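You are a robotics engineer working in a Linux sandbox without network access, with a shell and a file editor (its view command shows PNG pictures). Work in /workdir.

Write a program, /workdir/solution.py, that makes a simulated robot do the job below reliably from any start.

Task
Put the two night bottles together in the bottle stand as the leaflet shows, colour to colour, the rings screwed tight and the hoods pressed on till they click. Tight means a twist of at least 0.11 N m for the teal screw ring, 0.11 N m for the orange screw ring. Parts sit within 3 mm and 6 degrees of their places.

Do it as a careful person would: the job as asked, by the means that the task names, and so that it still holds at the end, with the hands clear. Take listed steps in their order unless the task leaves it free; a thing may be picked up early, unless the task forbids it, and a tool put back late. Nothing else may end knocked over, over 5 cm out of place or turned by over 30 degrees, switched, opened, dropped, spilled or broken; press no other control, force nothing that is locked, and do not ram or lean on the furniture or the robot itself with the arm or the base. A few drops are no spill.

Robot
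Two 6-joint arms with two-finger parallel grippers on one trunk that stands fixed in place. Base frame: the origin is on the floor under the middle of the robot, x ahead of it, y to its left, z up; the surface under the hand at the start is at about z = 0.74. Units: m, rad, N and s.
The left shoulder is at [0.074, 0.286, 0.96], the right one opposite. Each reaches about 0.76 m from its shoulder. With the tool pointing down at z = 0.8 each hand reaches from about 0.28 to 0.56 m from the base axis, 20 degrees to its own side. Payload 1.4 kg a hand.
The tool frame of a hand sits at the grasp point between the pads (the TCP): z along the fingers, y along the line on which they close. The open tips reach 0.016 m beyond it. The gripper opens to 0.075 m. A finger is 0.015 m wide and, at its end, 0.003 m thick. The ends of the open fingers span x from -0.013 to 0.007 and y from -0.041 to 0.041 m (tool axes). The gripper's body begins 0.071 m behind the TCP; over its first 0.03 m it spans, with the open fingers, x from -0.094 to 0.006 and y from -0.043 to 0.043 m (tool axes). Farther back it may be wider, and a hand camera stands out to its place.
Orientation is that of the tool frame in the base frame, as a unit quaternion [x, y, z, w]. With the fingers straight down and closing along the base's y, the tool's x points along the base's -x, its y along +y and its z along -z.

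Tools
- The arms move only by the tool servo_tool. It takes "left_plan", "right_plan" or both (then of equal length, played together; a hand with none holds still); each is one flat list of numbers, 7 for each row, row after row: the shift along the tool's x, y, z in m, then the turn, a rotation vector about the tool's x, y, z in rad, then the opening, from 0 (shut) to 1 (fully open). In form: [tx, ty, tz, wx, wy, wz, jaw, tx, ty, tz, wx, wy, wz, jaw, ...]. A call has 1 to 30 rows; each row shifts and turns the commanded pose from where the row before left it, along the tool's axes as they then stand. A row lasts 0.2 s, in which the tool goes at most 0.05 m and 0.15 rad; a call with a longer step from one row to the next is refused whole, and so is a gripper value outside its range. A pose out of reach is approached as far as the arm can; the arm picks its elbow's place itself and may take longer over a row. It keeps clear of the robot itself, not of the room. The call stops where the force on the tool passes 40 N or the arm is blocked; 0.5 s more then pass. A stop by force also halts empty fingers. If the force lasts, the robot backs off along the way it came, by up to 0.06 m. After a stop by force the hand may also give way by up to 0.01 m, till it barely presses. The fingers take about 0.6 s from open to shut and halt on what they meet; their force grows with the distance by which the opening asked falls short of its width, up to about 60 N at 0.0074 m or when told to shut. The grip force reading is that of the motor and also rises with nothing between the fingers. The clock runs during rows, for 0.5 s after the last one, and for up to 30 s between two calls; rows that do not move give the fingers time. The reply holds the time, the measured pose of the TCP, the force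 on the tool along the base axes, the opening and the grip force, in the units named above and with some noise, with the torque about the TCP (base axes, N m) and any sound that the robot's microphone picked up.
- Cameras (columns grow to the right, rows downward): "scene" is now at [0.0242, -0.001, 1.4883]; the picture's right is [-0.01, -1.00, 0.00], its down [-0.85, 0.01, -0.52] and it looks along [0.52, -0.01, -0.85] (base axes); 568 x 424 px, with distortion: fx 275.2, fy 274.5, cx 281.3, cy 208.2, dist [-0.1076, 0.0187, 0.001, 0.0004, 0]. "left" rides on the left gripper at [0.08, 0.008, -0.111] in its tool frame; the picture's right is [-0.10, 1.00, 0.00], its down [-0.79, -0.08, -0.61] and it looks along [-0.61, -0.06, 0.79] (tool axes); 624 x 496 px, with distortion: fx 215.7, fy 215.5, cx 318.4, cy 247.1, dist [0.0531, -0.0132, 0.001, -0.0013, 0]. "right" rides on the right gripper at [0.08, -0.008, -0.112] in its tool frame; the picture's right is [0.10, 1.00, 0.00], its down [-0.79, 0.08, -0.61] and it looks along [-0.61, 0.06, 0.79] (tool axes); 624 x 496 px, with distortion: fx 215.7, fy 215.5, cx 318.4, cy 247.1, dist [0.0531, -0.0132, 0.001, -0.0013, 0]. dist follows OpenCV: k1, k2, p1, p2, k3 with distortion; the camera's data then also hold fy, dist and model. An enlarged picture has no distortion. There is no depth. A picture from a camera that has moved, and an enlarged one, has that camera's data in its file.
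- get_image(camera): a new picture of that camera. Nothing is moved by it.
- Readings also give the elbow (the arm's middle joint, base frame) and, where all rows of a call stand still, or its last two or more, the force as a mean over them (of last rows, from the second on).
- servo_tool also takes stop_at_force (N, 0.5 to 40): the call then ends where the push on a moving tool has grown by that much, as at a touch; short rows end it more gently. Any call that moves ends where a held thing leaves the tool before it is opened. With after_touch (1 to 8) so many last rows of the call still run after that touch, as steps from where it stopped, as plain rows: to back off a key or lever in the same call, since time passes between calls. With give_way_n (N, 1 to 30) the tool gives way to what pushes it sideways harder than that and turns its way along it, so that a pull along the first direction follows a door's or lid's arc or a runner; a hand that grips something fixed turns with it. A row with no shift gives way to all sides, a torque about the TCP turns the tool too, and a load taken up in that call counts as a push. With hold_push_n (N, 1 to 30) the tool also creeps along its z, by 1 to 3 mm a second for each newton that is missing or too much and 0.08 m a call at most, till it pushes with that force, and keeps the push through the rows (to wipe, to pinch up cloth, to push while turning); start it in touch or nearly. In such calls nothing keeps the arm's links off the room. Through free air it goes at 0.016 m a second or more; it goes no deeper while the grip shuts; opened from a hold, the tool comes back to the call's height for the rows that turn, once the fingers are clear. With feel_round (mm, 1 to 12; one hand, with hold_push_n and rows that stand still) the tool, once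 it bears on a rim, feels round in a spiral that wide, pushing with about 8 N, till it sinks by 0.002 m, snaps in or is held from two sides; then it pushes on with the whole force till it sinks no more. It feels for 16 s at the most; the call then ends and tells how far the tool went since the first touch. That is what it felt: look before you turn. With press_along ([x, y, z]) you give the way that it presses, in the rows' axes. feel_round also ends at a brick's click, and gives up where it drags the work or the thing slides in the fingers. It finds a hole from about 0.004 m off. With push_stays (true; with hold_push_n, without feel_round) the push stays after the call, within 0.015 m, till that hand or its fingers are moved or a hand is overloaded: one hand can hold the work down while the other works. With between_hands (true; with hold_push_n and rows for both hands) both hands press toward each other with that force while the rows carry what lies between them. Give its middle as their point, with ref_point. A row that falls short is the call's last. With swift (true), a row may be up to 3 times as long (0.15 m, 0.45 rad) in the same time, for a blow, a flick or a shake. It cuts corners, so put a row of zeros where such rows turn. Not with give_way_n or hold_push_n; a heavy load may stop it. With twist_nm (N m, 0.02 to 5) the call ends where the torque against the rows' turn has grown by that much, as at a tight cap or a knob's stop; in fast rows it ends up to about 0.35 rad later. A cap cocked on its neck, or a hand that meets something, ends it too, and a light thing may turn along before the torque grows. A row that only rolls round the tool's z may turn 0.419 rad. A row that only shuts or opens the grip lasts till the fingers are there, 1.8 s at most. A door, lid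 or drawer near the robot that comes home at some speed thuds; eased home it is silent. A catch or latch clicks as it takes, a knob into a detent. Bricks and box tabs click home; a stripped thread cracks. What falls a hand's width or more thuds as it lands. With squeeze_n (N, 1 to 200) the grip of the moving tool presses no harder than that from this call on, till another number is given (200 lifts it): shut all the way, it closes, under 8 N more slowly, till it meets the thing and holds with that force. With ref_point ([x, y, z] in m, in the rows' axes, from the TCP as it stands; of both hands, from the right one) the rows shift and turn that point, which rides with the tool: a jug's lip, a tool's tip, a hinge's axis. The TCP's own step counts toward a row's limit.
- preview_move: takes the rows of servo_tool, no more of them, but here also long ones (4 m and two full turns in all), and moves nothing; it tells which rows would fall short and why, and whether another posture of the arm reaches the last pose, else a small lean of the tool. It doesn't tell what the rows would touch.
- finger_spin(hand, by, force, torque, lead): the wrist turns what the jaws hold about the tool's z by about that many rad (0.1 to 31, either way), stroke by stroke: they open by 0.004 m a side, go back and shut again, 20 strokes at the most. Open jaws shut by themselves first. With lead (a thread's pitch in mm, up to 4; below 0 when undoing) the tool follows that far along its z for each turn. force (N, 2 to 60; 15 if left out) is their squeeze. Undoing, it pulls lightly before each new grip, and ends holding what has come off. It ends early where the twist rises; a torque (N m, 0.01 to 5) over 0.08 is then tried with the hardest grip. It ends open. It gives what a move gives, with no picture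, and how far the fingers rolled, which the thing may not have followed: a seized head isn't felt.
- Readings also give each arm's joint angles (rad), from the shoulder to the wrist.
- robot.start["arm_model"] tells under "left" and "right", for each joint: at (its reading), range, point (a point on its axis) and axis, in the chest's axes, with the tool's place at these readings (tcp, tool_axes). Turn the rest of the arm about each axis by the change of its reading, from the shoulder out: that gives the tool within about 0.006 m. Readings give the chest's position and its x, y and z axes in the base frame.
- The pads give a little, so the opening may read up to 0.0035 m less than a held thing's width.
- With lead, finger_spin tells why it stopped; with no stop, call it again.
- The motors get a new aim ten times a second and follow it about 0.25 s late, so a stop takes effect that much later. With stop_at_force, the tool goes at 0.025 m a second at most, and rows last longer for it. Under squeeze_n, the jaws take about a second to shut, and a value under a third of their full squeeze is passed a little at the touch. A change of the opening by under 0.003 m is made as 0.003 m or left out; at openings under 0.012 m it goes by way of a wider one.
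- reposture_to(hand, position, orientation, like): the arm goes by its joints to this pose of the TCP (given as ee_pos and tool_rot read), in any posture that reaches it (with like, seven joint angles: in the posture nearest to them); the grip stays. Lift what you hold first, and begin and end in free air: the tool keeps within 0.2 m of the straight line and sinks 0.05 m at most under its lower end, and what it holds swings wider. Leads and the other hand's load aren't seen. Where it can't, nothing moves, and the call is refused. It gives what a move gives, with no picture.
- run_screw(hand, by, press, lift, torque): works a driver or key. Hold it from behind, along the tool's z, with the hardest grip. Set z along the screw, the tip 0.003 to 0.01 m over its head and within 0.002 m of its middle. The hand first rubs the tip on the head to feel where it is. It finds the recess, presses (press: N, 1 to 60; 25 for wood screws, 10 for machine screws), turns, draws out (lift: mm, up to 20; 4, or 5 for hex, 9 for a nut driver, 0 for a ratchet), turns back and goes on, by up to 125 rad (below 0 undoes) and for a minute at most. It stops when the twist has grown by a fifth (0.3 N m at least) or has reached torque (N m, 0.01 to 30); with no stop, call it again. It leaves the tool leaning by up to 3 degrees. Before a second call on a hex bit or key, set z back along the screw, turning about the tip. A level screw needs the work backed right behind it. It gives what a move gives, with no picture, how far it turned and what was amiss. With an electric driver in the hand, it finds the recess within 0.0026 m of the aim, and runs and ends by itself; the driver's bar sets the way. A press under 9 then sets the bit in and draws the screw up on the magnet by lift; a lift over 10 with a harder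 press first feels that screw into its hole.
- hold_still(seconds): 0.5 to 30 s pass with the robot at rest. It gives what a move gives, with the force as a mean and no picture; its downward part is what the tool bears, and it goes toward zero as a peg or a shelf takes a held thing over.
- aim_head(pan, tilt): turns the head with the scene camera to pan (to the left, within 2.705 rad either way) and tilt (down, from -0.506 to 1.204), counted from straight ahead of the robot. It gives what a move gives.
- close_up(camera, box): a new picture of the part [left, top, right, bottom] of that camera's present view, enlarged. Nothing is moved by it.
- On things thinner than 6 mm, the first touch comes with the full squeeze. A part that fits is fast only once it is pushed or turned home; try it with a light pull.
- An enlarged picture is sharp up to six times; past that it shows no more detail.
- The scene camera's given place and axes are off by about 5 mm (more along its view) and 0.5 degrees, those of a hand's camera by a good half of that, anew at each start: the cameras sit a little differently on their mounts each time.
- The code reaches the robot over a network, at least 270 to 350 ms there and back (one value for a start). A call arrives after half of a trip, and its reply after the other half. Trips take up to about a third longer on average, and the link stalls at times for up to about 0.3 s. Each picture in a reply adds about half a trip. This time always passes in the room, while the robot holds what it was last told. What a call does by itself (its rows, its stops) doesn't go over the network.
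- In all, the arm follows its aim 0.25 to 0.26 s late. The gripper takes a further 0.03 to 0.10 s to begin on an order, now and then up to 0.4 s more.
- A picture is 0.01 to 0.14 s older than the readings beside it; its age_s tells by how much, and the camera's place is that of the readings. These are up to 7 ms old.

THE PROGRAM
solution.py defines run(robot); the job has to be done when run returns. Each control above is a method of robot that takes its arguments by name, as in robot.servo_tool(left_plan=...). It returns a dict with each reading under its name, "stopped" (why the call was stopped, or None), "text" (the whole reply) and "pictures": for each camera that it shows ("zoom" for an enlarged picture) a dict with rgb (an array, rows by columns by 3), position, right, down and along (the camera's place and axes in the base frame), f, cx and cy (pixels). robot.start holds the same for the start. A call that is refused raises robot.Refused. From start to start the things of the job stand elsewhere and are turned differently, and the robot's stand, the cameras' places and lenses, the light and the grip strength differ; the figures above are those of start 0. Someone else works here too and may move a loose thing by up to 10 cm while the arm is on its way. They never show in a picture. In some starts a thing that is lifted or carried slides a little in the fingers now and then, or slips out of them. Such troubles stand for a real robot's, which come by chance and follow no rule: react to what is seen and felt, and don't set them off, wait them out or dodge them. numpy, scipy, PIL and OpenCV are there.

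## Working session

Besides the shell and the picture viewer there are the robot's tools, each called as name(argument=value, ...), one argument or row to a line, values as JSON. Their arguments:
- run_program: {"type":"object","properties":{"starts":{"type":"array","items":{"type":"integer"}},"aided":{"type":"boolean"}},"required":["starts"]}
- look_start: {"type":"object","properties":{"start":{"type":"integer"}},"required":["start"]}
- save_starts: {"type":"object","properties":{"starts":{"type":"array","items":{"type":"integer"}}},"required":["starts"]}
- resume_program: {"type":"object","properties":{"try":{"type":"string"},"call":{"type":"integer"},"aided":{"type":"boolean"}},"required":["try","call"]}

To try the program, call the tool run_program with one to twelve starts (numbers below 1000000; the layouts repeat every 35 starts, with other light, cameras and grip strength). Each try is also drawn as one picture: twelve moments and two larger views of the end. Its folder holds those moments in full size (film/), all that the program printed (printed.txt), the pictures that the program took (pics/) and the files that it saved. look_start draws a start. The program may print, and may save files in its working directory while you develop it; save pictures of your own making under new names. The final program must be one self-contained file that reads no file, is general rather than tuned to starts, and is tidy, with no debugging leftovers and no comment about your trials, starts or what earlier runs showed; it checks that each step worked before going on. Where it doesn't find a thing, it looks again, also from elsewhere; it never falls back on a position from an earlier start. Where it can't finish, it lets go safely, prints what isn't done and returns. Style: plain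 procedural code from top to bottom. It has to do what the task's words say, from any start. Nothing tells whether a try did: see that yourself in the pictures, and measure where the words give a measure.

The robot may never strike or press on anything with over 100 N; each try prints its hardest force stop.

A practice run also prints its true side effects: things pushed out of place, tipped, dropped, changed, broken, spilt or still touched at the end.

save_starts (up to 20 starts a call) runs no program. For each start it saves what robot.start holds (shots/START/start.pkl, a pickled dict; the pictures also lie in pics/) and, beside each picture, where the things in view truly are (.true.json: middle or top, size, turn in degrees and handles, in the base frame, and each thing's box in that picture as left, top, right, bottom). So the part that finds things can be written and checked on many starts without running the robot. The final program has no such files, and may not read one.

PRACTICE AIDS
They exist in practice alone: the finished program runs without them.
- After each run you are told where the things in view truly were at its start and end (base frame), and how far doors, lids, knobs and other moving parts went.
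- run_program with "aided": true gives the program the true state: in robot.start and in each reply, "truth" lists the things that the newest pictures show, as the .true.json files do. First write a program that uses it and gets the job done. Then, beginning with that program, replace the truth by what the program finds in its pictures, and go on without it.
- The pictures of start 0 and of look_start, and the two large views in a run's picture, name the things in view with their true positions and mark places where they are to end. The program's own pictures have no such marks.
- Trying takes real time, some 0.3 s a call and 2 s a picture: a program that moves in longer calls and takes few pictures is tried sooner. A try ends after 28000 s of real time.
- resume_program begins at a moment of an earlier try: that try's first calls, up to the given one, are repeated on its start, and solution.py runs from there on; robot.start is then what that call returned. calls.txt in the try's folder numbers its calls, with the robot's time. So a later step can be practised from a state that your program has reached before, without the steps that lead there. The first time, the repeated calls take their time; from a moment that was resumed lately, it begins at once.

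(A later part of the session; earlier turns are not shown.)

```bash
cd /workdir; cat src/e_search.py src/f_plan.py
```

```text
# ---------------------------------------------------------------- searching the table

def ramp(x, low, high):
    return np.clip((x - low) / (high - low), 0, 1)


def table_grid(x, y, step):
    return np.stack(np.meshgrid(np.arange(*x, step), np.arange(*y, step), [TABLE], indexing="ij"), -1)[:, :, 0]


def material_maps(view):
    """How much each pixel looks like each material, judged against the colour of the table."""
    logs = np.log(view.rgb + 8)
    grid = table_grid((0.28, 0.72), (-0.55, 0.55), 0.01).reshape(-1, 3)
    grid = grid[in_picture(view, grid)]
    red, green, blue = np.moveaxis(logs - np.median(sample(logs, project(view, grid)[None])[0], axis=0), -1, 0)
    cold, bluish = ramp(green - red, 0.35, 0.5), ramp(blue - green, 0.4, 0.5)
    maps = {"blue": cold * bluish, "teal": cold * (1 - bluish), "orange": ramp(red - blue, 0.15, 0.3),
            "pale": ramp(blue - red, 0.12, 0.24) * (1 - cold) * ramp(green, 0.0, 0.2)}
    for colour in COLOURS:
        maps[f"{colour} glass"] = cv2.morphologyEx(maps["pale"] + maps[colour], cv2.MORPH_CLOSE, np.ones((4, 4)))
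    return maps


def evidence(view, kind, colour=None):
    """Where the picture shows the material of a part, and where nothing else explains the picture."""
    material = {"tube": "blue", "teat": "pale", "sleeve": "pale", "bottle": f"{colour} glass"}.get(kind, colour)
    free = view.free if material in ("blue", colour) else view.free * view.off_plates
    return view.maps[material] * free, free


def find_leaflet(view):
    """Finds the leaflet's lower edge, a long pale line on the table. Returns its middle and axes."""
    grid = table_grid((0.5, 1.0), (-0.65, 0.65), 0.004)
    pale = sample(material_maps(view)["pale"], project(view, grid))
    cells = np.stack(np.mgrid[-30:31, -62:63], -1) * 0.004
    found = []
    for yaw in np.radians(np.arange(-24, 25)):
        R = rot(UP * yaw)
        depth, across = np.moveaxis(np.abs(cells @ R[:2, :2] - [0.008, 0]), -1, 0)
        inner = (depth < 0.008) & (across < LEAFLET[1] / 2)
        outer = (depth < 0.024) & (across < LEAFLET[1] / 2 + 0.016) & ~inner & (cells @ R[:2, 0] < 0.016)
        score = cv2.filter2D(pale, -1, inner / inner.sum() - outer / outer.sum())[10:95]
        found.append((score.max(), grid[10:95].reshape(-1, 3)[score.argmax()], R))
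    return max(found, key=lambda f: f[0])[1:]


def resting(kind, middle, tilt, heading):
    """The pose of a part that rests on the table with its middle over this point."""
    shape = SHAPES[kind]
    R = rot(np.array([-np.sin(heading), np.cos(heading), 0]) * tilt)
    foot = middle - R[:, 2] * shape.height / 2
    return np.r_[foot[:2], TABLE - (shape.skin @ R[2]).min() * (tilt > 0)], R


def silhouette(view, skin, p, R):
    """Pixels that a thing covers, pixels just outside it, and the spacing of both."""
    cell = 0.002 * view.f[0] / np.linalg.norm(p - view.p)
    uv = project(view, p + skin @ R.T) / cell
    corner = uv.min(0) - 4
    mask = np.zeros((uv.max(0) - corner + 5).astype(int), np.uint8)
    mask[tuple((uv - corner + 0.5).astype(int).T)] = 1
    mask = cv2.morphologyEx(mask, cv2.MORPH_CLOSE, np.ones((2, 2)))
    rim = cv2.dilate(mask, np.ones((5, 5))) > cv2.dilate(mask, np.ones((3, 3)))
    return [(np.argwhere(cells) + corner - 0.5) * cell for cells in (cv2.erode(mask, np.ones((3, 3))), rim)] + [cell]


def claim(view, name):
    """Marks the pixels of a known part as explained."""
    p, R, _ = frame(name)
    if in_picture(view, p, -60):
        inside, _, cell = silhouette(view, SHAPES[S.parts[name].kind].skin, p, R)
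        for u, v in inside:
            cv2.circle(view.free, (round(u), round(v)), round(2 * cell), 0, -1)
    kind = S.parts[name].kind
    if kind in PLATES and plate_pose(kind) and in_picture(view, p, -200):
        p, R = plate_pose(kind)
        corners = np.array([(x, y, z) for x in (-0.5, 0.5) for y in (-0.5, 0.5) for z in (0, 1)]) * PLATES[kind][:3]
        cv2.fillConvexPoly(view.off_plates, cv2.convexHull(project(view, p + corners @ R.T).astype(np.int32)), 0)


def cover(view, material, free, skin, p, R, reach, least_seen=0.5):
    """Slides a thing by up to reach. Returns the shifts, in m and in pixels, and how well each suits its colour."""
    shifts = np.stack(np.mgrid[-8:9, -8:9, :1], -1).reshape(-1, 3) * reach / 8
    middle = p + R @ skin.mean(0)
    pixels = (project(view, middle + shifts) - project(view, middle))[:, None]
    inside, outside = (cells[::len(cells) // 120 + 1] + pixels for cells in silhouette(view, skin, p, R)[:2])
    fill = sample(material, inside).mean(1) / np.maximum(sample(free, inside).mean(1), least_seen)
    return shifts, pixels, fill - sample(material, outside).mean(1)


def match(view, name, middle, tilt, heading, reach):
    """Slides a resting part by up to reach, to where its colour and outline suit the picture best."""
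    kind = S.parts[name].kind
    p, R = resting(kind, middle, tilt, heading)
    result = SimpleNamespace(score=0.0, view=view, name=name, middle=middle, tilt=tilt, heading=heading)
    points, tangents, _ = visible_outline(view, name, p, R)
    if len(points) >= 20:
        every = len(points) // 80 + 1
        uv, normal, _ = outline_in_picture(view, points[::every], tangents[::every])
        shifts, pixels, score = cover(view, *evidence(view, kind, S.parts[name].colour), SHAPES[kind].skin, p, R, reach)
        score *= 0.4 + 0.6 * np.minimum(edge_strength(view, uv + pixels, normal[None]) / 0.05, 1).mean(1)
        result.score, result.middle = score.max(), middle + shifts[score.argmax()]
    return result


def patches(view, material, height, radius):
    """Points at this height over the table where the picture shows a patch of the material."""
    grid = table_grid(*TABLE_AREA, 0.004) + UP * height
    mass = sample(material, project(view, grid)) * in_picture(view, grid)
    mass = cv2.GaussianBlur(mass, (0, 0), radius * 150) - cv2.GaussianBlur(mass, (0, 0), radius * 450)
    peaks = (mass == cv2.dilate(mass, np.ones((9, 9)))) & (mass > 0.15)
    return grid[peaks][np.argsort(-mass[peaks])[:6]]


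def find_holder(views):
    """Finds the tube holder by its pale silhouette, and notes its two sleeves."""
    length, width, thickness, _ = PLATES["sleeve"]
    plate = np.mgrid[-length / 2:length / 2:0.002, -width / 2:width / 2:0.002, :thickness:3j].reshape(3, -1).T
    sleeves = np.array([[-0.03, 0, 0], [0.03, 0, 0]])
    skin = np.vstack([plate, *(SHAPES["sleeve"].skin + at for at in sleeves)])
    found = [(0.0,)]
    for view in views:
        material, free = evidence(view, "sleeve")
        for peak in patches(view, material, 0.01, 0.04):
            for heading in np.radians(np.arange(0, 180, 7.5)):
                p, R = peak - UP * 0.01, rot(UP * heading)
                shifts, _, score = cover(view, material, free, skin, p, R, 0.024, least_seen=0.9)
                found.append((score.max(), p + shifts[score.argmax()], R, view))
    best = max(found, key=lambda f: f[0])
    if best[0] > 0.65:
        for colour, at in zip(COLOURS, sleeves):
            accept(f"{colour} sleeve", best[1] + best[2] @ at, np.eye(3), best[3], views)


def refine(guess):
    for reach, swing in ((0.008, 0.14), (0.003, 0.06)):
        guess = max((match(guess.view, guess.name, guess.middle, guess.tilt, guess.heading + turn, reach)
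                     for turn in ((-swing, 0, swing) if np.sin(guess.tilt) > 0.1 else (0,))), key=lambda g: g.score)
    return guess


def guesses(view, name, tilts):
    """The best match of a part at each unexplained patch of its colour, for each tilt."""
    kind, found = S.parts[name].kind, []
    for tilt in np.radians(tilts):
        p, R = resting(kind, np.zeros(3), tilt, 0)
        height = p[2] - TABLE + R[2, 2] * SHAPES[kind].height * (0.8 if kind == "tube" else 0.5)
        for peak in patches(view, evidence(view, kind, S.parts[name].colour)[0], height, SHAPES[kind].radius):
            headings = np.arange(16 if np.sin(tilt) > 0.1 else 1) * np.pi / 8
            best = max((match(view, name, peak, tilt, heading, 0.028) for heading in headings), key=lambda g: g.score)
            if best.score > 0.25:
                found.append(refine(best))
    return found


def put_resting(name, p, R):
    lying = abs(R[2, 2]) < 0.99
    put_part(name, None, p, [0.006, 0.006] + ([0.003, 0.08, 0.08] if lying else [0.0003, 0.003, 0.003]), R)


def accept(name, p, R, view, views):
    """Notes a part that was found in one of the views, and marks it as explained in all of them."""
    put_resting(name, p, R)
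    observe(view, [name])
    for other in views:
        claim(aim(other), name)


def merit(guess):
    """Weighs a guess by its colour match and by how closely its outline can be fitted."""
    put_resting(guess.name, *resting(S.parts[guess.name].kind, guess.middle, guess.tilt, guess.heading))
    fit = fit_part(guess.view, guess.name)
    S.parts[guess.name].known = False
    return guess.score + (fit.quality if fit else 0) - (0.1 if guess.tilt else 0)


def search_kind(views, kind, tilts, least):
    missing = [name for name, part in S.parts.items() if part.kind == kind and not part.known]
    found = [guess for view in views for name in missing for guess in guesses(view, name, tilts)]
    while found:
        best = max(found, key=lambda g: g.score)
        if best.score < least:
            break
        if len(tilts) > 1:
            best = max((g for g in found if g.name == best.name and g.score > best.score - 0.15), key=merit)
        accept(best.name, *resting(kind, best.middle, best.tilt, best.heading), best.view, views)
        found = [refine(g) if np.linalg.norm((g.middle - best.middle)[:2]) < 0.1 else g
                 for g in found if g.name != best.name]


def search(views):
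    """Looks in these views for all the parts whose place is not known, the clear ones first."""
    for view in views:
        view.maps = material_maps(aim(view))
        view.free, view.off_plates = np.ones((2, *view.size[::-1]), np.float32)
        cv2.fillPoly(view.free, [project(view, leaflet_corners()).astype(np.int32)], 0)
        for name in S.parts:
            if located(name):
                claim(view, name)
    for kind in ("socket", "hood", "ring", "tube", "teat", "bottle"):
        search_kind(views, kind, (0,), 0.85)
    if plate_pose("sleeve") is None:
        find_holder(views)
    for kind in ("socket", "hood", "ring", "tube", "bottle", "teat"):
        search_kind(views, kind, (0, *TILTS.get(kind, ())), 0.6)


def plate_pose(kind):
    """The middle and the axes of the plate under the sockets or the sleeves; None if it is not known."""
    if not all(S.parts[f"{colour} {kind}"].known for colour in COLOURS):
        return None
    a, b = (frame(f"{colour} {kind}")[0] for colour in COLOURS)
    R = rot(UP * np.arctan2(b[1] - a[1], b[0] - a[0]))
    return (a + b) / 2 - R[:, 1] * (0.006 if kind == "socket" else 0), R


def leaflet_corners():
    p, R = S.leaflet
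    return p + np.array([(LEAFLET[0] * up, LEAFLET[1] / 2 * side, LEAFLET[2] * up)
                         for up, side in ((0, 1), (0, -1), (1, -1), (1, 1))]) @ R.T


# ---------------------------------------------------------------- planning

AZIMUTHS = np.radians(np.arange(0, 360, 10))
CRUISE = TABLE + 0.118      # over this height the hands clear whatever stands loose on the table
FAR = 0.03                  # clearances are not worked out beyond this


def piece_points(slabs, spacing):
    """Points on the surface of a convex piece of the gripper."""
    points = []
    for a, b in zip(slabs, slabs[1:]):
        for t in np.linspace(0, 1, int(abs(a[0] - b[0]) / spacing) + 2):
            z, x0, x1, y0, y1 = np.add(np.multiply(a, 1 - t), np.multiply(b, t))
            xs, ys = (np.linspace(low, high, int((high - low) / spacing) + 2) for low, high in ((x0, x1), (y0, y1)))
            points += [(x, y, z) for x in xs for y in ys if t == 0 or x in xs[[0, -1]] or y in ys[[0, -1]]]
    return np.array(points) / 1000


FINGER_POINTS = np.vstack([piece_points(slabs, spacing) for slabs, spacing in zip(FINGER_PIECES, (6, 10, 22))])
BODY_POINTS = np.vstack([piece_points(slabs, 16) for slabs in BODY_PIECES])


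def gripper_points(opening):
    finger = FINGER_POINTS + [0, opening / 2, 0]
    return np.vstack([finger, finger * [1, -1, 1], BODY_POINTS]).astype(np.float32)


def part_distance(kind, local):
    table = SHAPES[kind].distance
    r = np.minimum(np.hypot(local[..., 0], local[..., 1]) * 1000 + 0.5, table.shape[1] - 1)
    return table[np.clip(local[..., 2] * 1000 + 40.5, 0, len(table) - 1).astype(int), r.astype(int)]


def free_distance(points, skip=()):
    """How far points are from the nearest obstacle over the table, up to FAR."""
    flat = points.reshape(-1, 3)
    x, y, z = np.ascontiguousarray(flat.T)
    distance = np.minimum(np.maximum(x - 0.18, z - 0.9), FAR)
    distance = np.minimum(distance, np.maximum(np.hypot(x - 0.06, np.abs(y) - 0.3) - 0.07, z - 1.02))
    if S.leaflet is not None:
        depth, across, height = ((flat - S.leaflet[0]) @ S.leaflet[1]).T
        face = (height * LEAFLET[0] - depth * LEAFLET[2]) / np.hypot(LEAFLET[0], LEAFLET[2])
        distance = np.minimum(distance, np.max([face, np.abs(across) - LEAFLET[1] / 2, height - LEAFLET[2]], 0) - 0.006)
    for kind, (length, width, thickness, corner) in PLATES.items():
        if plate_pose(kind):
            p, R = plate_pose(kind)
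            near = np.flatnonzero(z < TABLE + thickness + FAR)
            local = (flat[near] - p) @ R
            aside = np.linalg.norm(np.maximum(np.abs(local[:, :2]) - [length / 2, width / 2] + corner, 0), axis=1)
            distance[near] = np.minimum(distance[near], np.maximum(aside - corner, local[:, 2] - thickness))
    for name, part in S.parts.items():
        if located(name) and name not in skip and part.parent not in SIDE:
            p, R, _ = frame(name)
            shape = SHAPES[part.kind]
            middle, bound = p + R[:, 2] * shape.height / 2, np.hypot(shape.radius, shape.height / 2) + FAR
            near = np.flatnonzero((np.abs(x - middle[0]) < bound) & (np.abs(y - middle[1]) < bound)
                                  & (z < middle[2] + bound))
            distance[near] = np.minimum(distance[near], part_distance(part.kind, (flat[near] - p) @ R))
    return distance.reshape(points.shape[:-1])


def placed(points, p, R):
    """Points of the tool frame in the base frame, for each of the poses p, R."""
    return p[..., None, :].astype(np.float32) + points @ np.swapaxes(R, -1, -2).astype(np.float32)


def reach_margin(hand, p, R):
    """How far the arm is from its nearest limit at these poses, in rad, allowing for its readings' error."""
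    (now, turned, _), read = frame(hand), S.arms[hand].read
    joints, spare = solve_arm(hand, p + R @ ((read[0] - now) @ turned), R @ (turned.T @ read[1]))
    return np.minimum(np.minimum(joints - JOINT_LOW, JOINT_HIGH - joints).min(-1), spare * 4.5)


def way_in(R):
    """The direction, nearest to the vertical, in which open jaws can leave what lies between them."""
    return unit(UP - R[..., 1] * R[..., 2:, 1])


def hover_rise(hand, p, R, least):
    """How far over p the tool hovers: by least, and on to the cruising height as far as the arm reaches."""
    heights = np.linspace(max(least, CRUISE - p[2] - (moving_points(hand) @ R[2]).min()), least, 8)
    margins = reach_margin(hand, p + heights[:, None] * UP, np.broadcast_to(R, (8, 3, 3)))
    return heights[np.argmax(np.minimum(margins, 0.08))]


def grip_table(grip):
    """Tool poses for a grip, in the part's frame, by lean and azimuth."""
    height, width, _, leans = GRIPS[grip]
    R = tool_axes(AZIMUTHS, leans[:, None])
    overlap = np.minimum(0.003 + 0.005 * ramp(np.abs(leans), 0.8, 1.5), width / 3)
    on_axis = np.stack([0.0007 + 0.003 * np.sin(leans), 0 * leans, 0.016 - overlap], -1)
    p = -np.einsum("laij,lj->lai", R, on_axis)
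    p[..., 2] = height - (R[..., 2, :] @ np.array([[0.0065, 0, 0.016], [-0.005, 0, 0.016]]).T).min(-1)
    return p, R


def rate(hand, p, R, opening, rise, skip):
    """The cost of working at each of these tool poses and of rising from it; infinite where it can't be done."""
    way = way_in(R)
    margin = np.min([reach_margin(hand, p + shift, R) for shift in (-0.004 * UP, way * 0.04, UP * rise)], 0)
    points = gripper_points(opening)
    need = np.interp(points[:, 2], [-0.06, 0.01], [0.007, 0.002])
    over_table = (p[..., 2:] + R[..., 2, :] @ points.T - TABLE - need).min(-1)
    able = (margin > 0.03) & (way[..., 2] > 0.5) & (R[..., 2, 2] < 0.1) & (over_table > -0.0035)
    path = p[able][:, None] + way[able][:, None] * np.array([0, 0.012, 0.03, 0.055])[:, None]
    cloud = placed(points, path, R[able][:, None])
    room = (free_distance(cloud, skip) - need).min((1, 2), initial=FAR)
    room = np.minimum(room, np.maximum(4 * over_table[able], over_table[able] - 0.0015) + 0.002)
    slant = np.arccos(np.clip(-R[able][:, 2, 2], -1, 1))
    cost = np.full(able.shape, np.inf)
    tightness = np.where(room > -0.007, 2 * ramp(-room, -0.014, 0) ** 2 + 2000 * np.maximum(-room, 0), np.inf)
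    cost[able] = (tightness + 0.08 / margin[able] + slant * (slant + 0.3 + (R[able][:, 2, 0] > 0))
                  + 2 * R[able][:, 2, 1] ** 2 + 0.1 * np.abs(solve_arm(hand, p[able], R[able])[0][:, 5]))
    return cost


def jaw_widths(grip):
    """Openings for going round a part: a roomy one and one for tight places."""
    widest = 2 * SHAPES[grip].radius if grip in SHAPES else 0
    return min(OPEN, max(GRIPS[grip][1] + 0.022, widest + 0.014)), GRIPS[grip][1] + 0.009


def stack_of(name):
    """The socket that a part belongs on, and what is seated there."""
    names = [f"{S.parts[name].colour} {kind}" for kind in SEATS]
    return [f"{S.parts[name].colour} socket", *(other for other in names if S.parts[other].seated and other != name)]


def seat_of(name):
    """A part's place on the stand: its pose there, what it rests on and goes down past, and how far."""
    below, height, depth, close = SEATS[S.parts[name].kind]
    base = f"{S.parts[name].colour} {below}"
    return SimpleNamespace(pose=lambda: (frame(base)[0] + UP * height, np.eye(3)), base=base, support=stack_of(name),
                           depth=depth, close=close, cost=0.0)


def spot_for(p, R, height, cost):
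    """A place over the table, in the form that seat_of gives, with the cost of the work that is left from there."""
    return SimpleNamespace(pose=lambda: (p + UP * height, R), support=[], depth=0.02, cost=cost + 100 * height)


def rate_grips(hand, grip, pose, opening, rise, skip):
    """The cost of each tool pose of grip_table on a part at this pose."""
    p, R = grip_table(grip)
    return rate(hand, pose[0] + p @ pose[1].T, pose[1] @ R, opening, rise, skip)


def cheapest(plans):
    return min((plan for plan in plans if plan and np.isfinite(plan.cost)), key=lambda plan: plan.cost, default=None)


def rate_picks(name, pose, grips):
    """The cost of every way to pick up a part at this pose, by hand, grip and opening."""
    skip = [name, *stack_of(name)] if S.parts[name].parent in S.parts else [name]
    return {(hand, grip, opening): rate_grips(hand, grip, pose, opening, 0.045, skip) + extra
            for hand in SIDE for grip in grips for opening, extra in zip(jaw_widths(grip), (0, 0.8))}


def plan_move(name, picks, place):
    """The best of these picks for taking a part to the place; None if there is none."""
    plans, there = [], {}
    for (hand, grip, opening), cost in picks.items():
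        if np.isfinite(cost).any():
            if (hand, grip) not in there:
                there[hand, grip] = rate_grips(hand, grip, place.pose(), jaw_widths(grip)[1], place.depth + 0.015,
                                               [name, *place.support]).min(1, keepdims=True)
            total = cost + there[hand, grip] + place.cost
            best = np.unravel_index(total.argmin(), total.shape)
            plans.append(SimpleNamespace(cost=total[best], hand=hand, grip=grip, opening=opening, index=best))
    return cheapest(plans)


def free_spots(name):
    """Points on the table that have room round them, the best first."""
    grid = table_grid((0.3, 0.56), (-0.42, 0.43), 0.02).reshape(-1, 3)
    room = np.full(len(grid), 0.13)
    for other, part in S.parts.items():
        if other != name and part.known and part.parent is None:
            size = {"socket": 0.06, "sleeve": 0.04}.get(part.kind, 0.03)
            room = np.minimum(room, np.linalg.norm((grid - middle_of(other))[:, :2], axis=1) - size)
    merit, spots = room - 0.15 * np.linalg.norm(grid - [0.42, 0, TABLE], axis=1), []
    while len(spots) < 5 and merit.max() > -0.01:
        spots.append(grid[merit.argmax()])
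        merit[np.linalg.norm(grid - spots[-1], axis=1) < 0.12] = -1
    return spots


def stopovers(name):
    """Places where a part can be let go on the table, by the cost of taking it on from there to its seat."""
    kind, stops = S.parts[name].kind, []
    for spot, (tilt, ways) in product(free_spots(name), RELEASES[kind].items()):
        for heading in np.radians(np.arange(0, 360, 30)):
            if tilt or not heading:
                pose = resting(kind, spot, np.radians(tilt), heading)
                onward = plan_move(name, rate_picks(name, pose, [kind]), seat_of(name))
                cost = onward.cost + 0.5 if onward else 20 + tilt / 30
            stops += [spot_for(*resting(kind, spot, np.radians(held), heading), height, cost + abs(held - tilt) / 30)
                      for held, height in ways if held or not heading]
    return sorted(stops, key=lambda stop: stop.cost)


def plan_pick(name):
    """How to pick a part up, and where to put it down first if it can't go to its seat in that grip."""
    kind, pose = S.parts[name].kind, frame(name)[:2]
    picks = rate_picks(name, pose, [kind])
    best, stops = plan_move(name, picks, seat_of(name)), None
    if best is None or best.cost > 4.5:
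        picks.update(rate_picks(name, pose, SPARE_GRIPS.get(kind, ())))
        least = min(cost.min() for cost in picks.values())
        candidates = stopovers(name) if least + 2 < (best.cost if best else np.inf) else []
        for stop in candidates:
            plan = plan_move(name, picks, stop) if best is None or least + stop.cost + 0.5 < best.cost else None
            if plan and (best is None or plan.cost < best.cost):
                best, stops = plan, candidates
    require(best is not None, f"the {name} can't be reached")
    return best, stops


def held_by(hand):
    return next((name for name, part in S.parts.items() if part.known and part.parent == hand), None)


def moving_points(hand):
    """Points of the gripper and of what it holds, in the tool frame."""
    points, name = gripper_points(S.reply[hand + "_opening"]), held_by(hand)
    if name is None:
        return points
    (p, R, _), (foot, axes, _) = frame(hand), frame(name)
    return np.vstack([points, (foot + SHAPES[S.parts[name].kind].skin[::17] @ axes.T - p) @ R]).astype(np.float32)


def raised(hand, p, R, rise):
    """The joints' readings for a pose that is raised, and drawn towards the shoulder as far as that takes."""
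    spots = p + UP * rise + np.arange(0, 0.25 if rise else 0.01, 0.01)[:, None] * unit((shoulder(hand) - p) * [1, 1, 0])
    margins = reach_margin(hand, spots, np.broadcast_to(R, (len(spots), 3, 3)))
    joints = solve_arm(hand, *reading_for(hand, spots[np.argmax(np.minimum(margins, 0.06))], R))[0]
    return np.clip(joints, JOINT_LOW + 0.02, JOINT_HIGH - 0.02)


def plan_route(hand, p, R):
    """Poses to command for a path to p, R that is straight in the joints, by way of higher poses if need be."""
    (now, turned, _), read, routes = frame(hand), S.arms[hand].read, []
    points = ((placed(moving_points(hand), now, turned) - read[0]) @ read[1]).astype(np.float32)
    for first, second in ((0, 0), (0.03, 0.03), (0.07, 0), (0, 0.07), (0.07, 0.07), (0.12, 0.12), (0.18, 0.18)):
        stations = [S.arms[hand].joints, raised(hand, now, turned, first), raised(hand, p, R, second),
                    raised(hand, p, R, 0)]
        joints = np.vstack([np.linspace(a, b, int(np.abs(b - a).max() / 0.03) + 2)
                            for a, b in zip(stations, stations[1:])])
        spots, axes = (np.array(column) for column in zip(*(arm_frames(hand, q)[2:] for q in joints)))
        cloud = placed(points, spots, axes)
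        room = np.minimum(free_distance(cloud), cloud[..., 2] - CRUISE + FAR).min(1)
        steps = np.maximum(np.linalg.norm(np.diff(spots, axis=0), axis=1), 0.3 * np.abs(np.diff(joints, axis=0)).max(1))
        gone = np.r_[0, np.cumsum(steps)]
        wanted = np.minimum(np.minimum(room[0] + 0.2 * gone, room[-1] + 0.2 * (gone[-1] - gone)) - 0.004, 0.022)
        marks = np.searchsorted(gone, np.linspace(0, gone[-1], int(gone[-1] / 0.03) + 2)[1:-1])
        routes.append(((room - wanted).min(), [(spots[i], axes[i]) for i in [*marks, -1]]))
        if routes[-1][0] >= 0:
            break
    return max(routes, key=lambda route: route[0])[1]
```

```bash
cd /workdir; cat src/g_steps.py
```

```text
# ---------------------------------------------------------------- keeping track of the parts

def missing():
    return [name for name, part in S.parts.items() if not part.known and part.kind != "sleeve"]


def forget(name):
    """Notes that the place of a part is no longer known, nor that of its twin on the same plate."""
    kind = S.parts[name].kind
    for lost in [f"{colour} {kind}" for colour in COLOURS] if kind in PLATES else [name]:
        S.parts[lost].known, S.parts[lost].parent = False, None


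def observe_all(view, names):
    """Takes in these parts. If a hand's picture shows them badly, that hand may be far from where it is read."""
    before, trials = (S.x, S.P), []
    for number in range(min(len(names), 3) + 1 if view.camera in SIDE else 1):
        S.x, S.P = before[0].copy(), before[1].copy()
        if number:
            loosen(view.camera + " posture", 4 * POSTURE_ERROR)
        first = max(number - 1, 0)
        fits = observe(view, names[first:] + names[:first])
        trials.append((np.mean([fit.quality for fit in fits.values()] or [1]) - 0.08 * bool(number), fits, S.x, S.P))
        if trials[-1][0] > 0.55:
            break
    _, fits, S.x, S.P = max(trials, key=lambda trial: trial[0])
    return fits


def check_table(view):
    """Takes in the parts on the table and the stand, and forgets those that should show plainly but don't."""
    distances = {name: np.linalg.norm(middle_of(name) - view.p) for name, part in S.parts.items()
                 if located(name) and part.parent not in SIDE and in_picture(view, middle_of(name), -40)}
    for name, fit in observe_all(view, sorted(distances, key=distances.get)).items():
        part = S.parts[name]
        plain = fit.share > 0.55 and view.f[0] / distances[name] > 500
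        if plain and fit.quality < 0.25 and part.parent is None and (view.camera == "scene" or part.doubts < 2):
            part.doubts += 1
            forget(name)


def survey():
    """Finds the parts with the head's camera, and any that it doesn't show with the hands' cameras."""
    for hand in SIDE:
        park(hand)
    S.leaflet = find_leaflet(whole_view("scene"))
    tiles = [enlarged_view("scene", np.array([0.47, y, TABLE]), 0.27) for y in (0.33, 0, -0.33)]
    for tile in tiles:
        check_table(tile)
    search(tiles)
    for name in S.parts:
        if located(name) and S.parts[name].parent is None and frame(name)[1][2, 2] < 0.95:
            check_table(enlarged_view("scene", middle_of(name), 0.07))
    for hand, side in SIDE.items():
        for x, y, azimuth in ((0.33, 0.42, -0.5), (0.4, 0.2, -0.3), (0.4, 0.0, -0.7), (0.3, 0.1, -1.3)):
            if missing() and held_by(hand) is None:
                travel(hand, np.array([x, y * side, 0.97]), tool_axes(azimuth * side, 0.1))
                search([whole_view(hand)])
        park(hand)
    S.surveyed = True


def look_round(hand):
    """Checks with the hand's camera that the things on the table are still where they were."""
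    before = missing()
    check_table(whole_view(hand))
    lost = [name for name in missing() if name not in before]
    require(not lost, "no longer in the same place: " + ", ".join(lost))


def watch(hand, name):
    """Takes the idle hand to where its camera sees the work on a part across the view of the working hand."""
    eye, work = OTHER[hand], middle_of(name) * [1, 1, 0] + UP * (TABLE + 0.1)
    own = unit(work - aim(S.whole[hand]).p)
    busy = np.vstack([arm_balls(hand, S.arms[hand].joints), placed(moving_points(hand)[::9], *frame(hand)[:2])])
    marks = work + np.array([(x, y, z) for x in (-1, 1) for y in (-1, 1) for z in (-3, -1.5, 0, 1, 2)]) * 0.02
    others = [(SHAPES[part.kind], *frame(other)[:2]) for other, part in S.parts.items()
              if located(other) and np.linalg.norm((middle_of(other) - work)[:2]) > 0.04]
    stations = []
    for bearing, distance, askance, lean in product(SIDE[hand] * np.radians(np.arange(20, 161, 10)),
                                                    (0.26, 0.33, 0.42), (0, 0.6, -0.6), (0.3, 0.6, 0.9)):
        p = work + [-distance * np.cos(bearing), -distance * np.sin(bearing), 0.1]
        R = tool_axes(bearing + askance, lean)
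        if reach_margin(eye, p, R) < 0.15:
            continue
        body = np.vstack([arm_balls(eye, solve_arm(eye, p, R)[0]), placed(gripper_points(OPEN)[::9], p, R)])
        if np.linalg.norm(body[:, None] - busy, axis=-1).min() > 0.17 and free_distance(body[6:]).min() > 0.025:
            camera = p + R @ S.arms[eye].mount[0]
            hidden = np.any([hidden_by_gripper(p, R, OPEN, marks, camera, True), hidden_by_arm(hand, marks, camera, False),
                             *(hidden_by(shape, (marks - at) @ axes, (camera - at) @ axes) for shape, at, axes in others)], 0)
            across = np.linalg.norm(np.cross(own, unit(work - camera)))
            stations.append((across - distance - hidden.mean() - 0.2 * abs(askance) - 0.1 * abs(lean - 0.6), p, R))
    if stations:
        S.arms[eye].jaw = 1.0
        travel(eye, *max(stations, key=lambda station: station[0])[1:])
        look_round(eye)
        S.arms[eye].watching = True


def close_views(hand, name):
    """Enlarged pictures of a part, from the other hand if it watches, and from the working hand."""
    middle, views = middle_of(name), []
    if S.arms[OTHER[hand]].watching:
        half = (middle[2] - TABLE) / 2
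        views.append(enlarged_view(OTHER[hand], middle - UP * (half - 0.02), half + 0.025))
    radius = max(0.055, SHAPES[S.parts[name].kind].height * 0.75)
    return [*views, enlarged_view(hand, middle - UP * 0.01, radius)]


def freedoms(name, shift, swing):
    """The ways in which a part can move, as changes of its state. In the jaws it moves along the pads only."""
    part, foot = S.parts[name], S.x[S.block[name]][:3]
    if part.parent in SIDE:
        return np.vstack([np.eye(5)[[0, 2]] * shift, np.r_[np.cross([0, 1, 0], foot - [0, 0, 0.01]), 0, 1] * swing])
    a, b = part.R[:, :2].T * GRIPS[part.kind][0]
    return np.vstack([np.eye(3, 5) * shift, np.r_[b, 1, 0] * swing, np.r_[-a, 0, 1] * swing])


def refit(name, views, moves):
    """Fits a part that may have made these moves, from several first guesses. True if it shows in the views."""
    block, before, trials = S.block[name], (S.x, S.P), []
    for spread, offset, handicap in [(0.2, 0, 0), (1, 0, 0.03), *((0.6, move, 0.07) for move in np.r_[moves, -moves])]:
        S.x, S.P = before[0].copy(), before[1].copy()
        S.x[block] += 2 * offset
        S.P[block, block] += spread ** 2 * moves.T @ moves
        for view in views:
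            observe(view, [name])
        fits = [fit for fit in (fit_part(view, name) for view in views) if fit]
        score = np.mean([fit.quality - 0.01 * fit.surprise for fit in fits] or [0]) - handicap
        trials.append((score, any(fit.good for fit in fits), S.x, S.P))
        if len(trials) > 1 and max(trial[0] for trial in trials) > 0.68:
            break
    _, seen, *best = max(trials, key=lambda trial: trial[0])
    S.x, S.P = best if seen else before
    return seen


def look_closely(hand, name, shift, swing, support=()):
    """Fits the support, and a part that may have shifted and swung, in enlarged pictures. True if the part shows."""
    views = close_views(hand, name)
    fits = [fit for view in views for fit in observe(view, support).values()]
    if fits and not any(fit.good for fit in fits):
        forget(support[0])
        raise Setback("the stand is not where it was")
    return refit(name, views, freedoms(name, shift, swing))


def look_for(hand, name, shift, swing, support=()):
    """Looks closely at a part that is not held, and gives it up for lost if it does not show."""
    if not look_closely(hand, name, shift, swing, support):
        forget(name)
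        raise Setback(f"the {name} is not where it should be")


# ---------------------------------------------------------------- picking and placing

def go_over(hand, p, R, least):
    """Parks the other hand, takes this one to hover over the pose, and looks round."""
    park(OTHER[hand])
    travel(hand, p + UP * hover_rise(hand, p, R, least), R)
    look_round(hand)


def close_on(hand, grip):
    """Shuts the jaws. Returns how much wider they stand than the part should let them: 0 if they have it."""
    _, width, squeeze, _ = GRIPS[grip]
    set_jaws(hand, 0, rest=6, squeeze_n=squeeze)
    spare = S.reply[hand + "_opening"] - width
    return spare - np.clip(spare, -max(0.0035, width * (0.28 if grip in SOFT else 0.1)), 0.002)


def take_hold(hand, name, grip):
    """Notes that a part now rides with the hand, square between the pads."""
    (p, R, _), (foot, axes, _) = frame(hand), frame(name)
    across, axis = np.array([0.0, 1, 0]), unit(axes[:, 2] @ R * [1, 0, 1])
    put_part(name, hand, (foot - p) @ R * [1, 0, 1], [0.001, 0.0003, 0.001, 0.008, 0.02],
             np.stack([np.cross(across, axis), across, axis], -1))
    S.parts[name].grip = grip


def pick(name, plan):
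    hand, below = plan.hand, S.parts[name].parent
    offset, hold = (table[plan.index] for table in grip_table(plan.grip))
    way = way_in(frame(name)[1] @ hold)

    def goal(short=0.0):
        foot, axes, _ = frame(name)
        p, R = foot + axes @ offset + way * short, axes @ hold
        lowest = placed(gripper_points(plan.opening), p, R)[:, 2].min()
        return p + UP * max(0, TABLE + 0.001 - lowest), R

    S.arms[hand].jaw = plan.opening / OPEN
    loosen(name, [0.003, 0.003, 0, 0, 0])
    go_over(hand, *goal(0.045), 0.005)
    require(approach(hand, lambda: goal(0.045), UP, 0, 0.015), f"the fingers meet something over the {name}")
    look_for(hand, name, 0.003, 0.08)
    require(approach(hand, goal, way, 0.022, 0.015), f"the fingers meet something at the {name}")
    look_for(hand, name, 0.002, 0.03)
    approach(hand, goal, way, 0.008, 0.007)
    for short in (0, 0.0025):
        look_for(hand, name, 0.0015, 0.02)
        line_up(hand, lambda: goal(short), way, 0, 0.0013)
        spare = close_on(hand, plan.grip)
        if spare <= 0 or short:
            break
        set_jaws(hand, plan.opening, rest=4)
        rise(hand, 0.012, way)
    require(spare == 0, f"the jaws did not close on the {name} as they should")
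    take_hold(hand, name, plan.grip)
    rise(hand, hover_rise(hand, *frame(hand)[:2], seat_of(name).depth + 0.01 if below else 0.04))


def carrying_pose(hand, name, foot, axes, spin):
    """The tool pose that has the held part at foot, axes, with the jaws turned by spin about its axis."""
    (p, R, _), (own_foot, own_axes, _) = frame(hand), frame(name)
    across = R[:, 1] @ own_axes
    M = axes @ rot(UP * (spin - np.arctan2(-across[0], across[1]))) @ own_axes.T
    return foot + M @ (p - own_foot), M @ R


def plan_carry(hand, name, place):
    """The best way to hold a part at a place in the present grip: its cost, and the tool's goal as a function."""
    p, R = map(np.array, zip(*(carrying_pose(hand, name, *place.pose(), spin) for spin in AZIMUTHS)))
    cost = rate(hand, p, R, jaw_widths(S.parts[name].grip)[1], place.depth + 0.015, place.support)
    return SimpleNamespace(cost=cost.min() + place.cost, place=place,
                           goal=lambda: carrying_pose(hand, name, *place.pose(), AZIMUTHS[cost.argmin()]))


def misfit(name):
    """How far a part is off its seat: aside, upwards, and in tilt."""
    foot, axes, _ = frame(name)
    miss = foot + (axes[:, 2] - UP) * GRIPS[S.parts[name].kind][0] - seat_of(name).pose()[0]
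    return np.array([np.linalg.norm(miss[:2]), miss[2], np.arccos(min(1, axes[2, 2]))])


def lose_hold(name):
    """Notes that a part has left the hand. If it was over its seat, that is where it is looked for first."""
    base = seat_of(name).base
    over_seat = located(base) and misfit(name)[0] < 0.02
    forget(name)
    if over_seat:
        put_part(name, base, UP * SEATS[S.parts[name].kind][1], [0.0005] * 3 + [0.005] * 2)


def let_go(hand, name):
    """Opens the jaws and lifts the hand clear."""
    unload(hand)
    set_jaws(hand, jaw_widths(S.parts[name].grip)[1] + 0.004, rest=4)
    lose_hold(name)
    rise(hand, 0.05, way_in(frame(hand)[1]))


def put_down(name, places=None):
    """Puts a held part down on a free spot of the table, so that it can be picked up in another grip."""
    hand = S.parts[name].parent
    carry = cheapest(plan_carry(hand, name, place) for place in places or stopovers(name))
    require(carry is not None, f"there is no room to put the {name} down")
    go_over(hand, *carry.goal(), 0.035)
    look_closely(hand, name, 0.003, 0.08)
    approach(hand, carry.goal, UP, 0.012, 0.012)
    approach(hand, carry.goal, UP, 0.001, 0.004)
    let_go(hand, name)


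def bring(hand, name, carry):
    """Carries the held part over its seat and lowers it into it."""
    goal, place = carry.goal, carry.place
    go_over(hand, *goal(), place.depth + 0.015)
    watch(hand, name)
    require(look_closely(hand, name, 0.003, 0.08, place.support), f"the {name} does not show in the {hand} hand")
    if place.depth > place.close + 0.02:
        line_up(hand, goal, UP, place.depth + 0.004, 0.003)
    for _ in range(3):
        require(approach(hand, goal, UP, place.close + 0.013, 0.012), f"the {name} meets something on its way down")
        look_closely(hand, name, 0.002, 0.05, place.support)
        line_up(hand, goal, UP, place.close + 0.002, 0.001)
        approach(hand, goal, UP, 0, 0.005, steer=0)
        look_closely(hand, name, 0.002, 0.07, place.support)
        if np.all(misfit(name) < [0.005, 0.0045, 0.2 if S.parts[name].kind == "teat" else 0.09]):
            return
        rise(hand, max(0.01, place.close + 0.022 - misfit(name)[1]))
    raise Setback(f"the {name} does not go down into its place")


def press_home(hand):
    """Presses the held hood down, harder and harder, till it clicks."""
    set_jaws(hand, 0, squeeze_n=45)
    for _ in range(10):
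        if S.clicks or upward_force(hand) > 32:
            break
        bear_down(hand, 5)


def seat(name, carry):
    """Puts a held part in its place on the stand, and looks whether it sits right."""
    part, place = S.parts[name], carry.place
    hand, socket, spot = part.parent, place.support[0], UP * SEATS[part.kind][1]
    loosen(socket, [0.001, 0.001, 0, 0, 0])
    S.clicks = 0
    bring(hand, name, carry)
    if part.kind == "hood":
        press_home(hand)
    let_go(hand, name)
    loosen(socket, [0.0007, 0.0007, 0, 0, 0])
    look_for(hand, name, 0.002, 0.09, place.support)
    require(np.all(misfit(name) < [0.003, 0.0025, 0.08]), f"the {name} sits askew")
    require(part.kind != "hood" or S.clicks, f"the {name} did not click")
    part.seated, part.fast = True, part.kind != "ring"
    if part.kind == "teat":
        put_part(name, place.base, spot + S.x[S.block[name]][:3] * [1, 1, 0], [0.0007, 0.0007, 0.0003, 0.005, 0.005])
    else:
        put_part(name, place.base, spot, [0.0003, 0.0003, 0.0002 if part.fast else 0.001, 0.002, 0.002])


def fit_in(name):
    """Takes a part from wherever it is to its place on the stand, or to where it can be gripped better."""
    part, stops = S.parts[name], None
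    require(part.known, f"the {name} is not to be seen")
    if part.parent not in SIDE:
        plan, stops = plan_pick(name)
        pick(name, plan)
    elif part.attempts % 3 == 0:
        stops = stopovers(name)
    carry = plan_carry(part.parent, name, seat_of(name))
    if stops or np.isinf(carry.cost):
        put_down(name, stops)
    else:
        seat(name, carry)


# ---------------------------------------------------------------- screwing

def plan_strokes(name):
    """The hand, the lean and the range of azimuths that turn a ring best."""
    p, R = grip_table("ring's flange")
    p, leans, plans = p + seat_of(name).pose()[0] - UP * 0.002, GRIPS["ring's flange"][3], []
    for hand in SIDE:
        cost = rate(hand, p, R, OPEN, 0.05, [name, *stack_of(name)]) + 12 * (leans[:, None] - 0.2) ** 2
        for lean, start, count in product(range(len(leans)), range(len(AZIMUTHS)), range(5, 19)):
            worst = cost[lean, (start - np.arange(count + 1)) % len(AZIMUTHS)].max()
            plans.append(SimpleNamespace(cost=worst + 18 / (count - 2), hand=hand, lean=lean, start=AZIMUTHS[start],
                                         sweep=AZIMUTHS[count]))
    best = cheapest(plans)
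    require(best is not None, f"the {name} can't be reached for turning")
    return best


def press(hand, force):
    """Presses straight down with this force."""
    bear_down(hand, force - max(upward_force(hand), 0))
    play(hand, [], rest=6, hold_push_n=force, press_along=(-UP @ S.arms[hand].command[1]).tolist())


def screw_on(name):
    """Screws a ring down in strokes. The push keeps the bottle from turning along, and limits the twist."""
    plan, support = plan_strokes(name), stack_of(name)
    hand, (offset, hold) = plan.hand, (table[plan.lean, 0] for table in grip_table("ring's flange"))

    def goal(turned=0.0):
        spin = rot(UP * (plan.start - turned))
        return frame(name)[0] + spin @ offset, spin @ hold

    def turned_so_far():
        across = frame(hand)[1][:, 1]
        return (plan.start - np.arctan2(-across[0], across[1]) + 1) % (2 * np.pi) - 1

    def swing(last, force, **options):
        """Takes the tool round the ring's axis, from where it is."""
        angles = np.linspace(turned_so_far(), last, int(abs(last - turned_so_far()) / 0.095) + 2)
        poses = [braced(hand, *reading_for(hand, *goal(angle)), force) for angle in angles]
        p = S.arms[hand].command[0]
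        if force:
            options.update(turn=0.1, hold_push_n=force, press_along=(-UP @ poses[0][1]).tolist())
        return play(hand, [(p + spot - poses[0][0], axes) for spot, axes in poses[1:]], **options)

    def measure_height():
        loosen(name, [0, 0, 0.001, 0, 0])
        loosen(support[0], [0.0007, 0.0007, 0, 0, 0])
        require(look_closely(hand, name, 0.0005, 0.01, support), f"the {name} does not show on its bottle")
        return S.x[S.block[name]][2]

    S.arms[hand].jaw = 1.0
    go_over(hand, *goal(), 0.05)
    watch(hand, name)
    approach(hand, goal, UP, 0.012, 0.013)
    for _ in range(int(14 / plan.sweep) + 3):
        measure_height()
        line_up(hand, goal, UP, 0, 0.002)
        require(close_on(hand, "ring's flange") == 0, f"the jaws did not close on the {name} as they should")
        press(hand, 16)
        reply = swing(plan.sweep - 0.35, 16, rest=0, twist_nm=0.15)
        S.x[S.block[name]][2] -= THREAD_PITCH * turned_so_far() / (2 * np.pi)
        twist = 0.0
        if "torque" in (reply["stopped"] or ""):
            press(hand, 16)
            twist = swing(turned_so_far() + 0.35, 16, rest=0)[hand + "_ft_torque"][2]
        unload(hand)
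        set_jaws(hand, OPEN, rest=3)
        rise(hand, 0.008)
        if twist > 0.17 and measure_height() < TIGHT_HEIGHT + 0.0012:
            S.parts[name].fast = True
            return rise(hand, 0.045)
        check_move(hand, swing(0, 0, rest=4))
    raise Setback(f"the {name} does not get tight")


# ---------------------------------------------------------------- the job

def back_off():
    """Opens a hand that holds no part, and lifts both hands clear of the table."""
    for hand, arm in S.arms.items():
        if arm.jaw == 0:
            unload(hand)
            play(hand, [], rest=6)
            if held_by(hand) and not gripping(hand):
                lose_hold(held_by(hand))
            if not held_by(hand):
                set_jaws(hand, S.reply[hand + "_opening"] + 0.014, rest=3)
        p, R, _ = frame(hand)
        crowded = free_distance(placed(moving_points(hand), p, R)).min() < 0.012
        nudge(hand, UP * hover_rise(hand, p, R, 0.04 * crowded), step=0.012)


def attempt(step, *arguments):
    """Takes a step. After a setback it says what happened, and gets the hands clear for a new look at the table."""
    try:
        step(*arguments)
    except (Setback, S.robot.Refused) as setback:
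        print(setback)
        S.surveyed = False
        back_off()


def get_ready():
    """Turns the head to the table, and has each hand's camera look at its fingers till they show well."""
    call("aim_head", pan=0.0, tilt=1.02)
    for hand in SIDE:
        for y in (0.45, 0.35, 0.25):
            travel(hand, np.array([0.25, y * SIDE[hand], 1.0]), tool_axes(0, 0))
            picture = S.robot.close_up(camera=hand, box=[230, 170, 430, 330])["pictures"]["zoom"]
            if observe_fingers(take_in(hand, picture)):
                break


def share_out(a, b):
    """Tubes and teats have no colour: gives each bottle the one that is easier to bring to it."""
    picks = [rate_picks(name, frame(name)[:2], [S.parts[name].kind]) for name in (a, b)]
    plans = [plan_move(name, source, seat_of(name)) for name in (a, b) for source in picks]
    costs = [plan.cost if plan else 20 for plan in plans]
    if costs[1] + costs[2] < costs[0] + costs[3]:
        S.block[a], S.block[b], S.parts[a].R, S.parts[b].R = S.block[b], S.block[a], S.parts[b].R, S.parts[a].R


def still_to_do():
    """The parts that are not yet fitted, in the leaflet's order."""
    return [f"{colour} {kind}" for kind in SEATS for colour in COLOURS if not S.parts[f"{colour} {kind}"].fast]


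def next_step():
    """Works on one part of the kind whose turn it is: the one that is begun, else the one tried less often."""
    kind = S.parts[still_to_do()[0]].kind
    names = [name for name in still_to_do() if S.parts[name].kind == kind]
    name = min(names, key=lambda name: (S.parts[name].parent is None, S.parts[name].attempts))
    S.parts[name].attempts += 1
    if missing() or not S.surveyed:
        survey()
    require(plate_pose("socket") is not None, "the stand is not to be seen")
    if kind in ("tube", "teat") and len(names) == 2 and all(located(n) and not S.parts[n].parent for n in names):
        share_out(*names)
    if S.parts[name].seated:
        screw_on(name)
    else:
        fit_in(name)


def run(robot):
    cv2.setNumThreads(1)
    S.robot, S.surveyed = robot, False
    start_filter(robot.start)
    attempt(get_ready)
    while still_to_do() and max(S.parts[name].attempts for name in still_to_do()) < MOST_ATTEMPTS:
        attempt(next_step)
    for hand in [*SIDE] * 2:
        if held_by(hand):
            attempt(put_down, held_by(hand))
        attempt(park, hand)
    print("Not done: " + ", ".join(still_to_do()) if still_to_do() else "Both bottles are put together.")
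```

```bash
cd /workdir/dev; cat st1.py; cat resume.json; grep -h CHECKPOINT ../runs/027_start5/log.txt | tail -12; grep -h CHECKPOINT ../runs/027_start11/log.txt | tail -12; grep PRINT ../runs/027*/log.txt | cut -c1-170
```

```text
from plan2 import *
def restore(run,n):
    S.__dict__.update(pickle.load(open(f'/workdir/runs/{run}/state_{n}.pkl','rb')))
if __name__=='__main__':
    restore(sys.argv[1],sys.argv[2])
    for n in S.parts: print(n,S.parts[n].parent,S.parts[n].known,np.round(frame(n)[0],3) if located(n) else '',np.round(frame(n)[1][:,2],2) if located(n) else '')
    show(sys.argv[3])
{"2":["024_start2",511],"1":["024_start1",368]}
#295 CHECKPOINT next teal ring t 583.3 cpu 50
#320 CHECKPOINT next teal ring t 642.5 cpu 51
#375 CHECKPOINT next teal ring t 741.4 cpu 58
#452 CHECKPOINT next teal ring t 929.0 cpu 63
#454 CHECKPOINT next teal ring t 931.9 cpu 63
#464 CHECKPOINT next teal ring t 952.4 cpu 65
#471 CHECKPOINT next teal ring t 959.0 cpu 67
#478 CHECKPOINT next teal ring t 965.5 cpu 68
#485 CHECKPOINT next teal ring t 972.3 cpu 69
#492 CHECKPOINT next teal ring t 978.8 cpu 71
#499 CHECKPOINT next teal ring t 985.3 cpu 72
#506 CHECKPOINT next teal ring t 991.9 cpu 74
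#62 CHECKPOINT next orange bottle t 113.3 cpu 10
#112 CHECKPOINT next teal tube t 215.5 cpu 19
#160 CHECKPOINT next orange tube t 314.9 cpu 25
#187 CHECKPOINT next orange tube t 377.6 cpu 26
#195 CHECKPOINT next orange tube t 391.8 cpu 29
#202 CHECKPOINT next orange tube t 398.4 cpu 30
#209 CHECKPOINT next orange tube t 405.2 cpu 31
#216 CHECKPOINT next orange tube t 411.8 cpu 33
#223 CHECKPOINT next orange tube t 418.6 cpu 34
#230 CHECKPOINT next orange tube t 425.2 cpu 35
#237 CHECKPOINT next orange tube t 432.1 cpu 37
#244 CHECKPOINT next orange tube t 438.6 cpu 38
../runs/027_start11/log.txt:#183 PRINT the jaws did not close on the orange tube as they should
../runs/027_start11/log.txt:#193 PRINT the orange tube can't be reached
../runs/027_start11/log.txt:#200 PRINT the orange tube can't be reached
../runs/027_start11/log.txt:#207 PRINT the orange tube can't be reached
../runs/027_start11/log.txt:#214 PRINT the orange tube can't be reached
../runs/027_start11/log.txt:#221 PRINT the orange tube can't be reached
../runs/027_start11/log.txt:#228 PRINT the orange tube can't be reached
../runs/027_start11/log.txt:#235 PRINT the orange tube can't be reached
../runs/027_start11/log.txt:#242 PRINT the orange tube can't be reached
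../runs/027_start11/log.txt:#249 PRINT the orange tube can't be reached
../runs/027_start11/log.txt:#251 PRINT Not done: orange tube, teal teat, orange teat, teal ring, orange ring, teal hood, orange hood
../runs/027_start12/log.txt:#322 PRINT the left hand does not get to its place
../runs/027_start12/log.txt:#701 PRINT Both bottles are put together.
../runs/027_start16/log.txt:#137 PRINT the jaws did not close on the teal tube as they should
../runs/027_start16/log.txt:#164 PRINT the jaws did not close on the orange tube as they should
../runs/027_start16/log.txt:#250 PRINT the jaws did not close on the orange tube as they should
../runs/027_start16/log.txt:#277 PRINT the jaws did not close on the orange tube as they should
../runs/027_start16/log.txt:#310 PRINT the jaws did not close on the orange tube as they should
../runs/027_start16/log.txt:#339 PRINT the jaws did not close on the orange tube as they should
../runs/027_start16/log.txt:#376 PRINT the jaws did not close on the orange tube as they should
../runs/027_start16/log.txt:#404 PRINT the jaws did not close on the orange tube as they should
../runs/027_start16/log.txt:#433 PRINT the jaws did not close on the orange tube as they should
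../runs/027_start16/log.txt:#462 PRINT the jaws did not close on the orange tube as they should
../runs/027_start16/log.txt:#523 PRINT Not done: orange tube, teal teat, orange teat, teal ring, orange ring, teal hood, orange hood
../runs/027_start17/log.txt:#457 PRINT the right hand stopped in row 3 (right hand): the held thing left the tool; the commanded pose is now the measured one
../runs/027_start17/log.txt:#732 PRINT Both bottles are put together.
../runs/027_start19/log.txt:#681 PRINT Both bottles are put together.
../runs/027_start22/log.txt:#12 PRINT no longer in the same place: teal bottle
../runs/027_start22/log.txt:#256 PRINT the orange tube meets something on its way down
../runs/027_start22/log.txt:#790 PRINT Both bottles are put together.
../runs/027_start26/log.txt:#734 PRINT Both bottles are put together.
../runs/027_start3/log.txt:#141 PRINT the jaws did not close on the teal tube as they should
../runs/027_start3/log.txt:#470 PRINT the right hand stopped in row 4 (right hand): the held thing left the tool; the commanded pose is now the measured one
../runs/027_start3/log.txt:#499 PRINT the right hand stopped in row 3 (right hand): the held thing left the tool; the commanded pose is now the measured one
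../runs/027_start3/log.txt:#763 PRINT Both bottles are put together.
../runs/027_start34/log.txt:#646 PRINT Both bottles are put together.
../runs/027_start5/log.txt:#316 PRINT the left hand stopped in row 6 (left hand): the held thing left the tool; the commanded pose is now the measured one
../runs/027_start5/log.txt:#452 PRINT the teal ring can't be reached
../runs/027_start5/log.txt:#462 PRINT the teal ring can't be reached
../runs/027_start5/log.txt:#469 PRINT the teal ring can't be reached
../runs/027_start5/log.txt:#476 PRINT the teal ring can't be reached
../runs/027_start5/log.txt:#483 PRINT the teal ring can't be reached
../runs/027_start5/log.txt:#490 PRINT the teal ring can't be reached
../runs/027_start5/log.txt:#497 PRINT the teal ring can't be reached
../runs/027_start5/log.txt:#504 PRINT the teal ring can't be reached
../runs/027_start5/log.txt:#511 PRINT the teal ring can't be reached
../runs/027_start5/log.txt:#513 PRINT Not done: teal ring, teal hood, orange hood
../runs/027_start7/log.txt:#169 PRINT the orange tube is not where it should be
../runs/027_start7/log.txt:#282 PRINT no longer in the same place: orange teat
../runs/027_start7/log.txt:#291 PRINT no longer in the same place: orange teat
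../runs/027_start7/log.txt:#650 PRINT the left hand stopped in row 7 (left hand): the force on the tool passed its limit at 40 N (the readings are from after the stop); t
../runs/027_start7/log.txt:#661 PRINT no longer in the same place: orange hood
../runs/027_start7/log.txt:#673 PRINT the left hand stopped in row 5 (left hand): the force on the tool passed its limit at 40 N (the readings are from after the stop); t
../runs/027_start7/log.txt:#686 PRINT the left hand stopped in row 2 (left hand): the force on the tool passed its limit at 40 N (the readings are from after the stop); t
../runs/027_start7/log.txt:#755 PRINT Both bottles are put together.
../runs/027_start9/log.txt:#278 PRINT the teal teat is not where it should be
../runs/027_start9/log.txt:#371 PRINT the teal teat sits askew
../runs/027_start9/log.txt:#748 PRINT Both bottles are put together.
```

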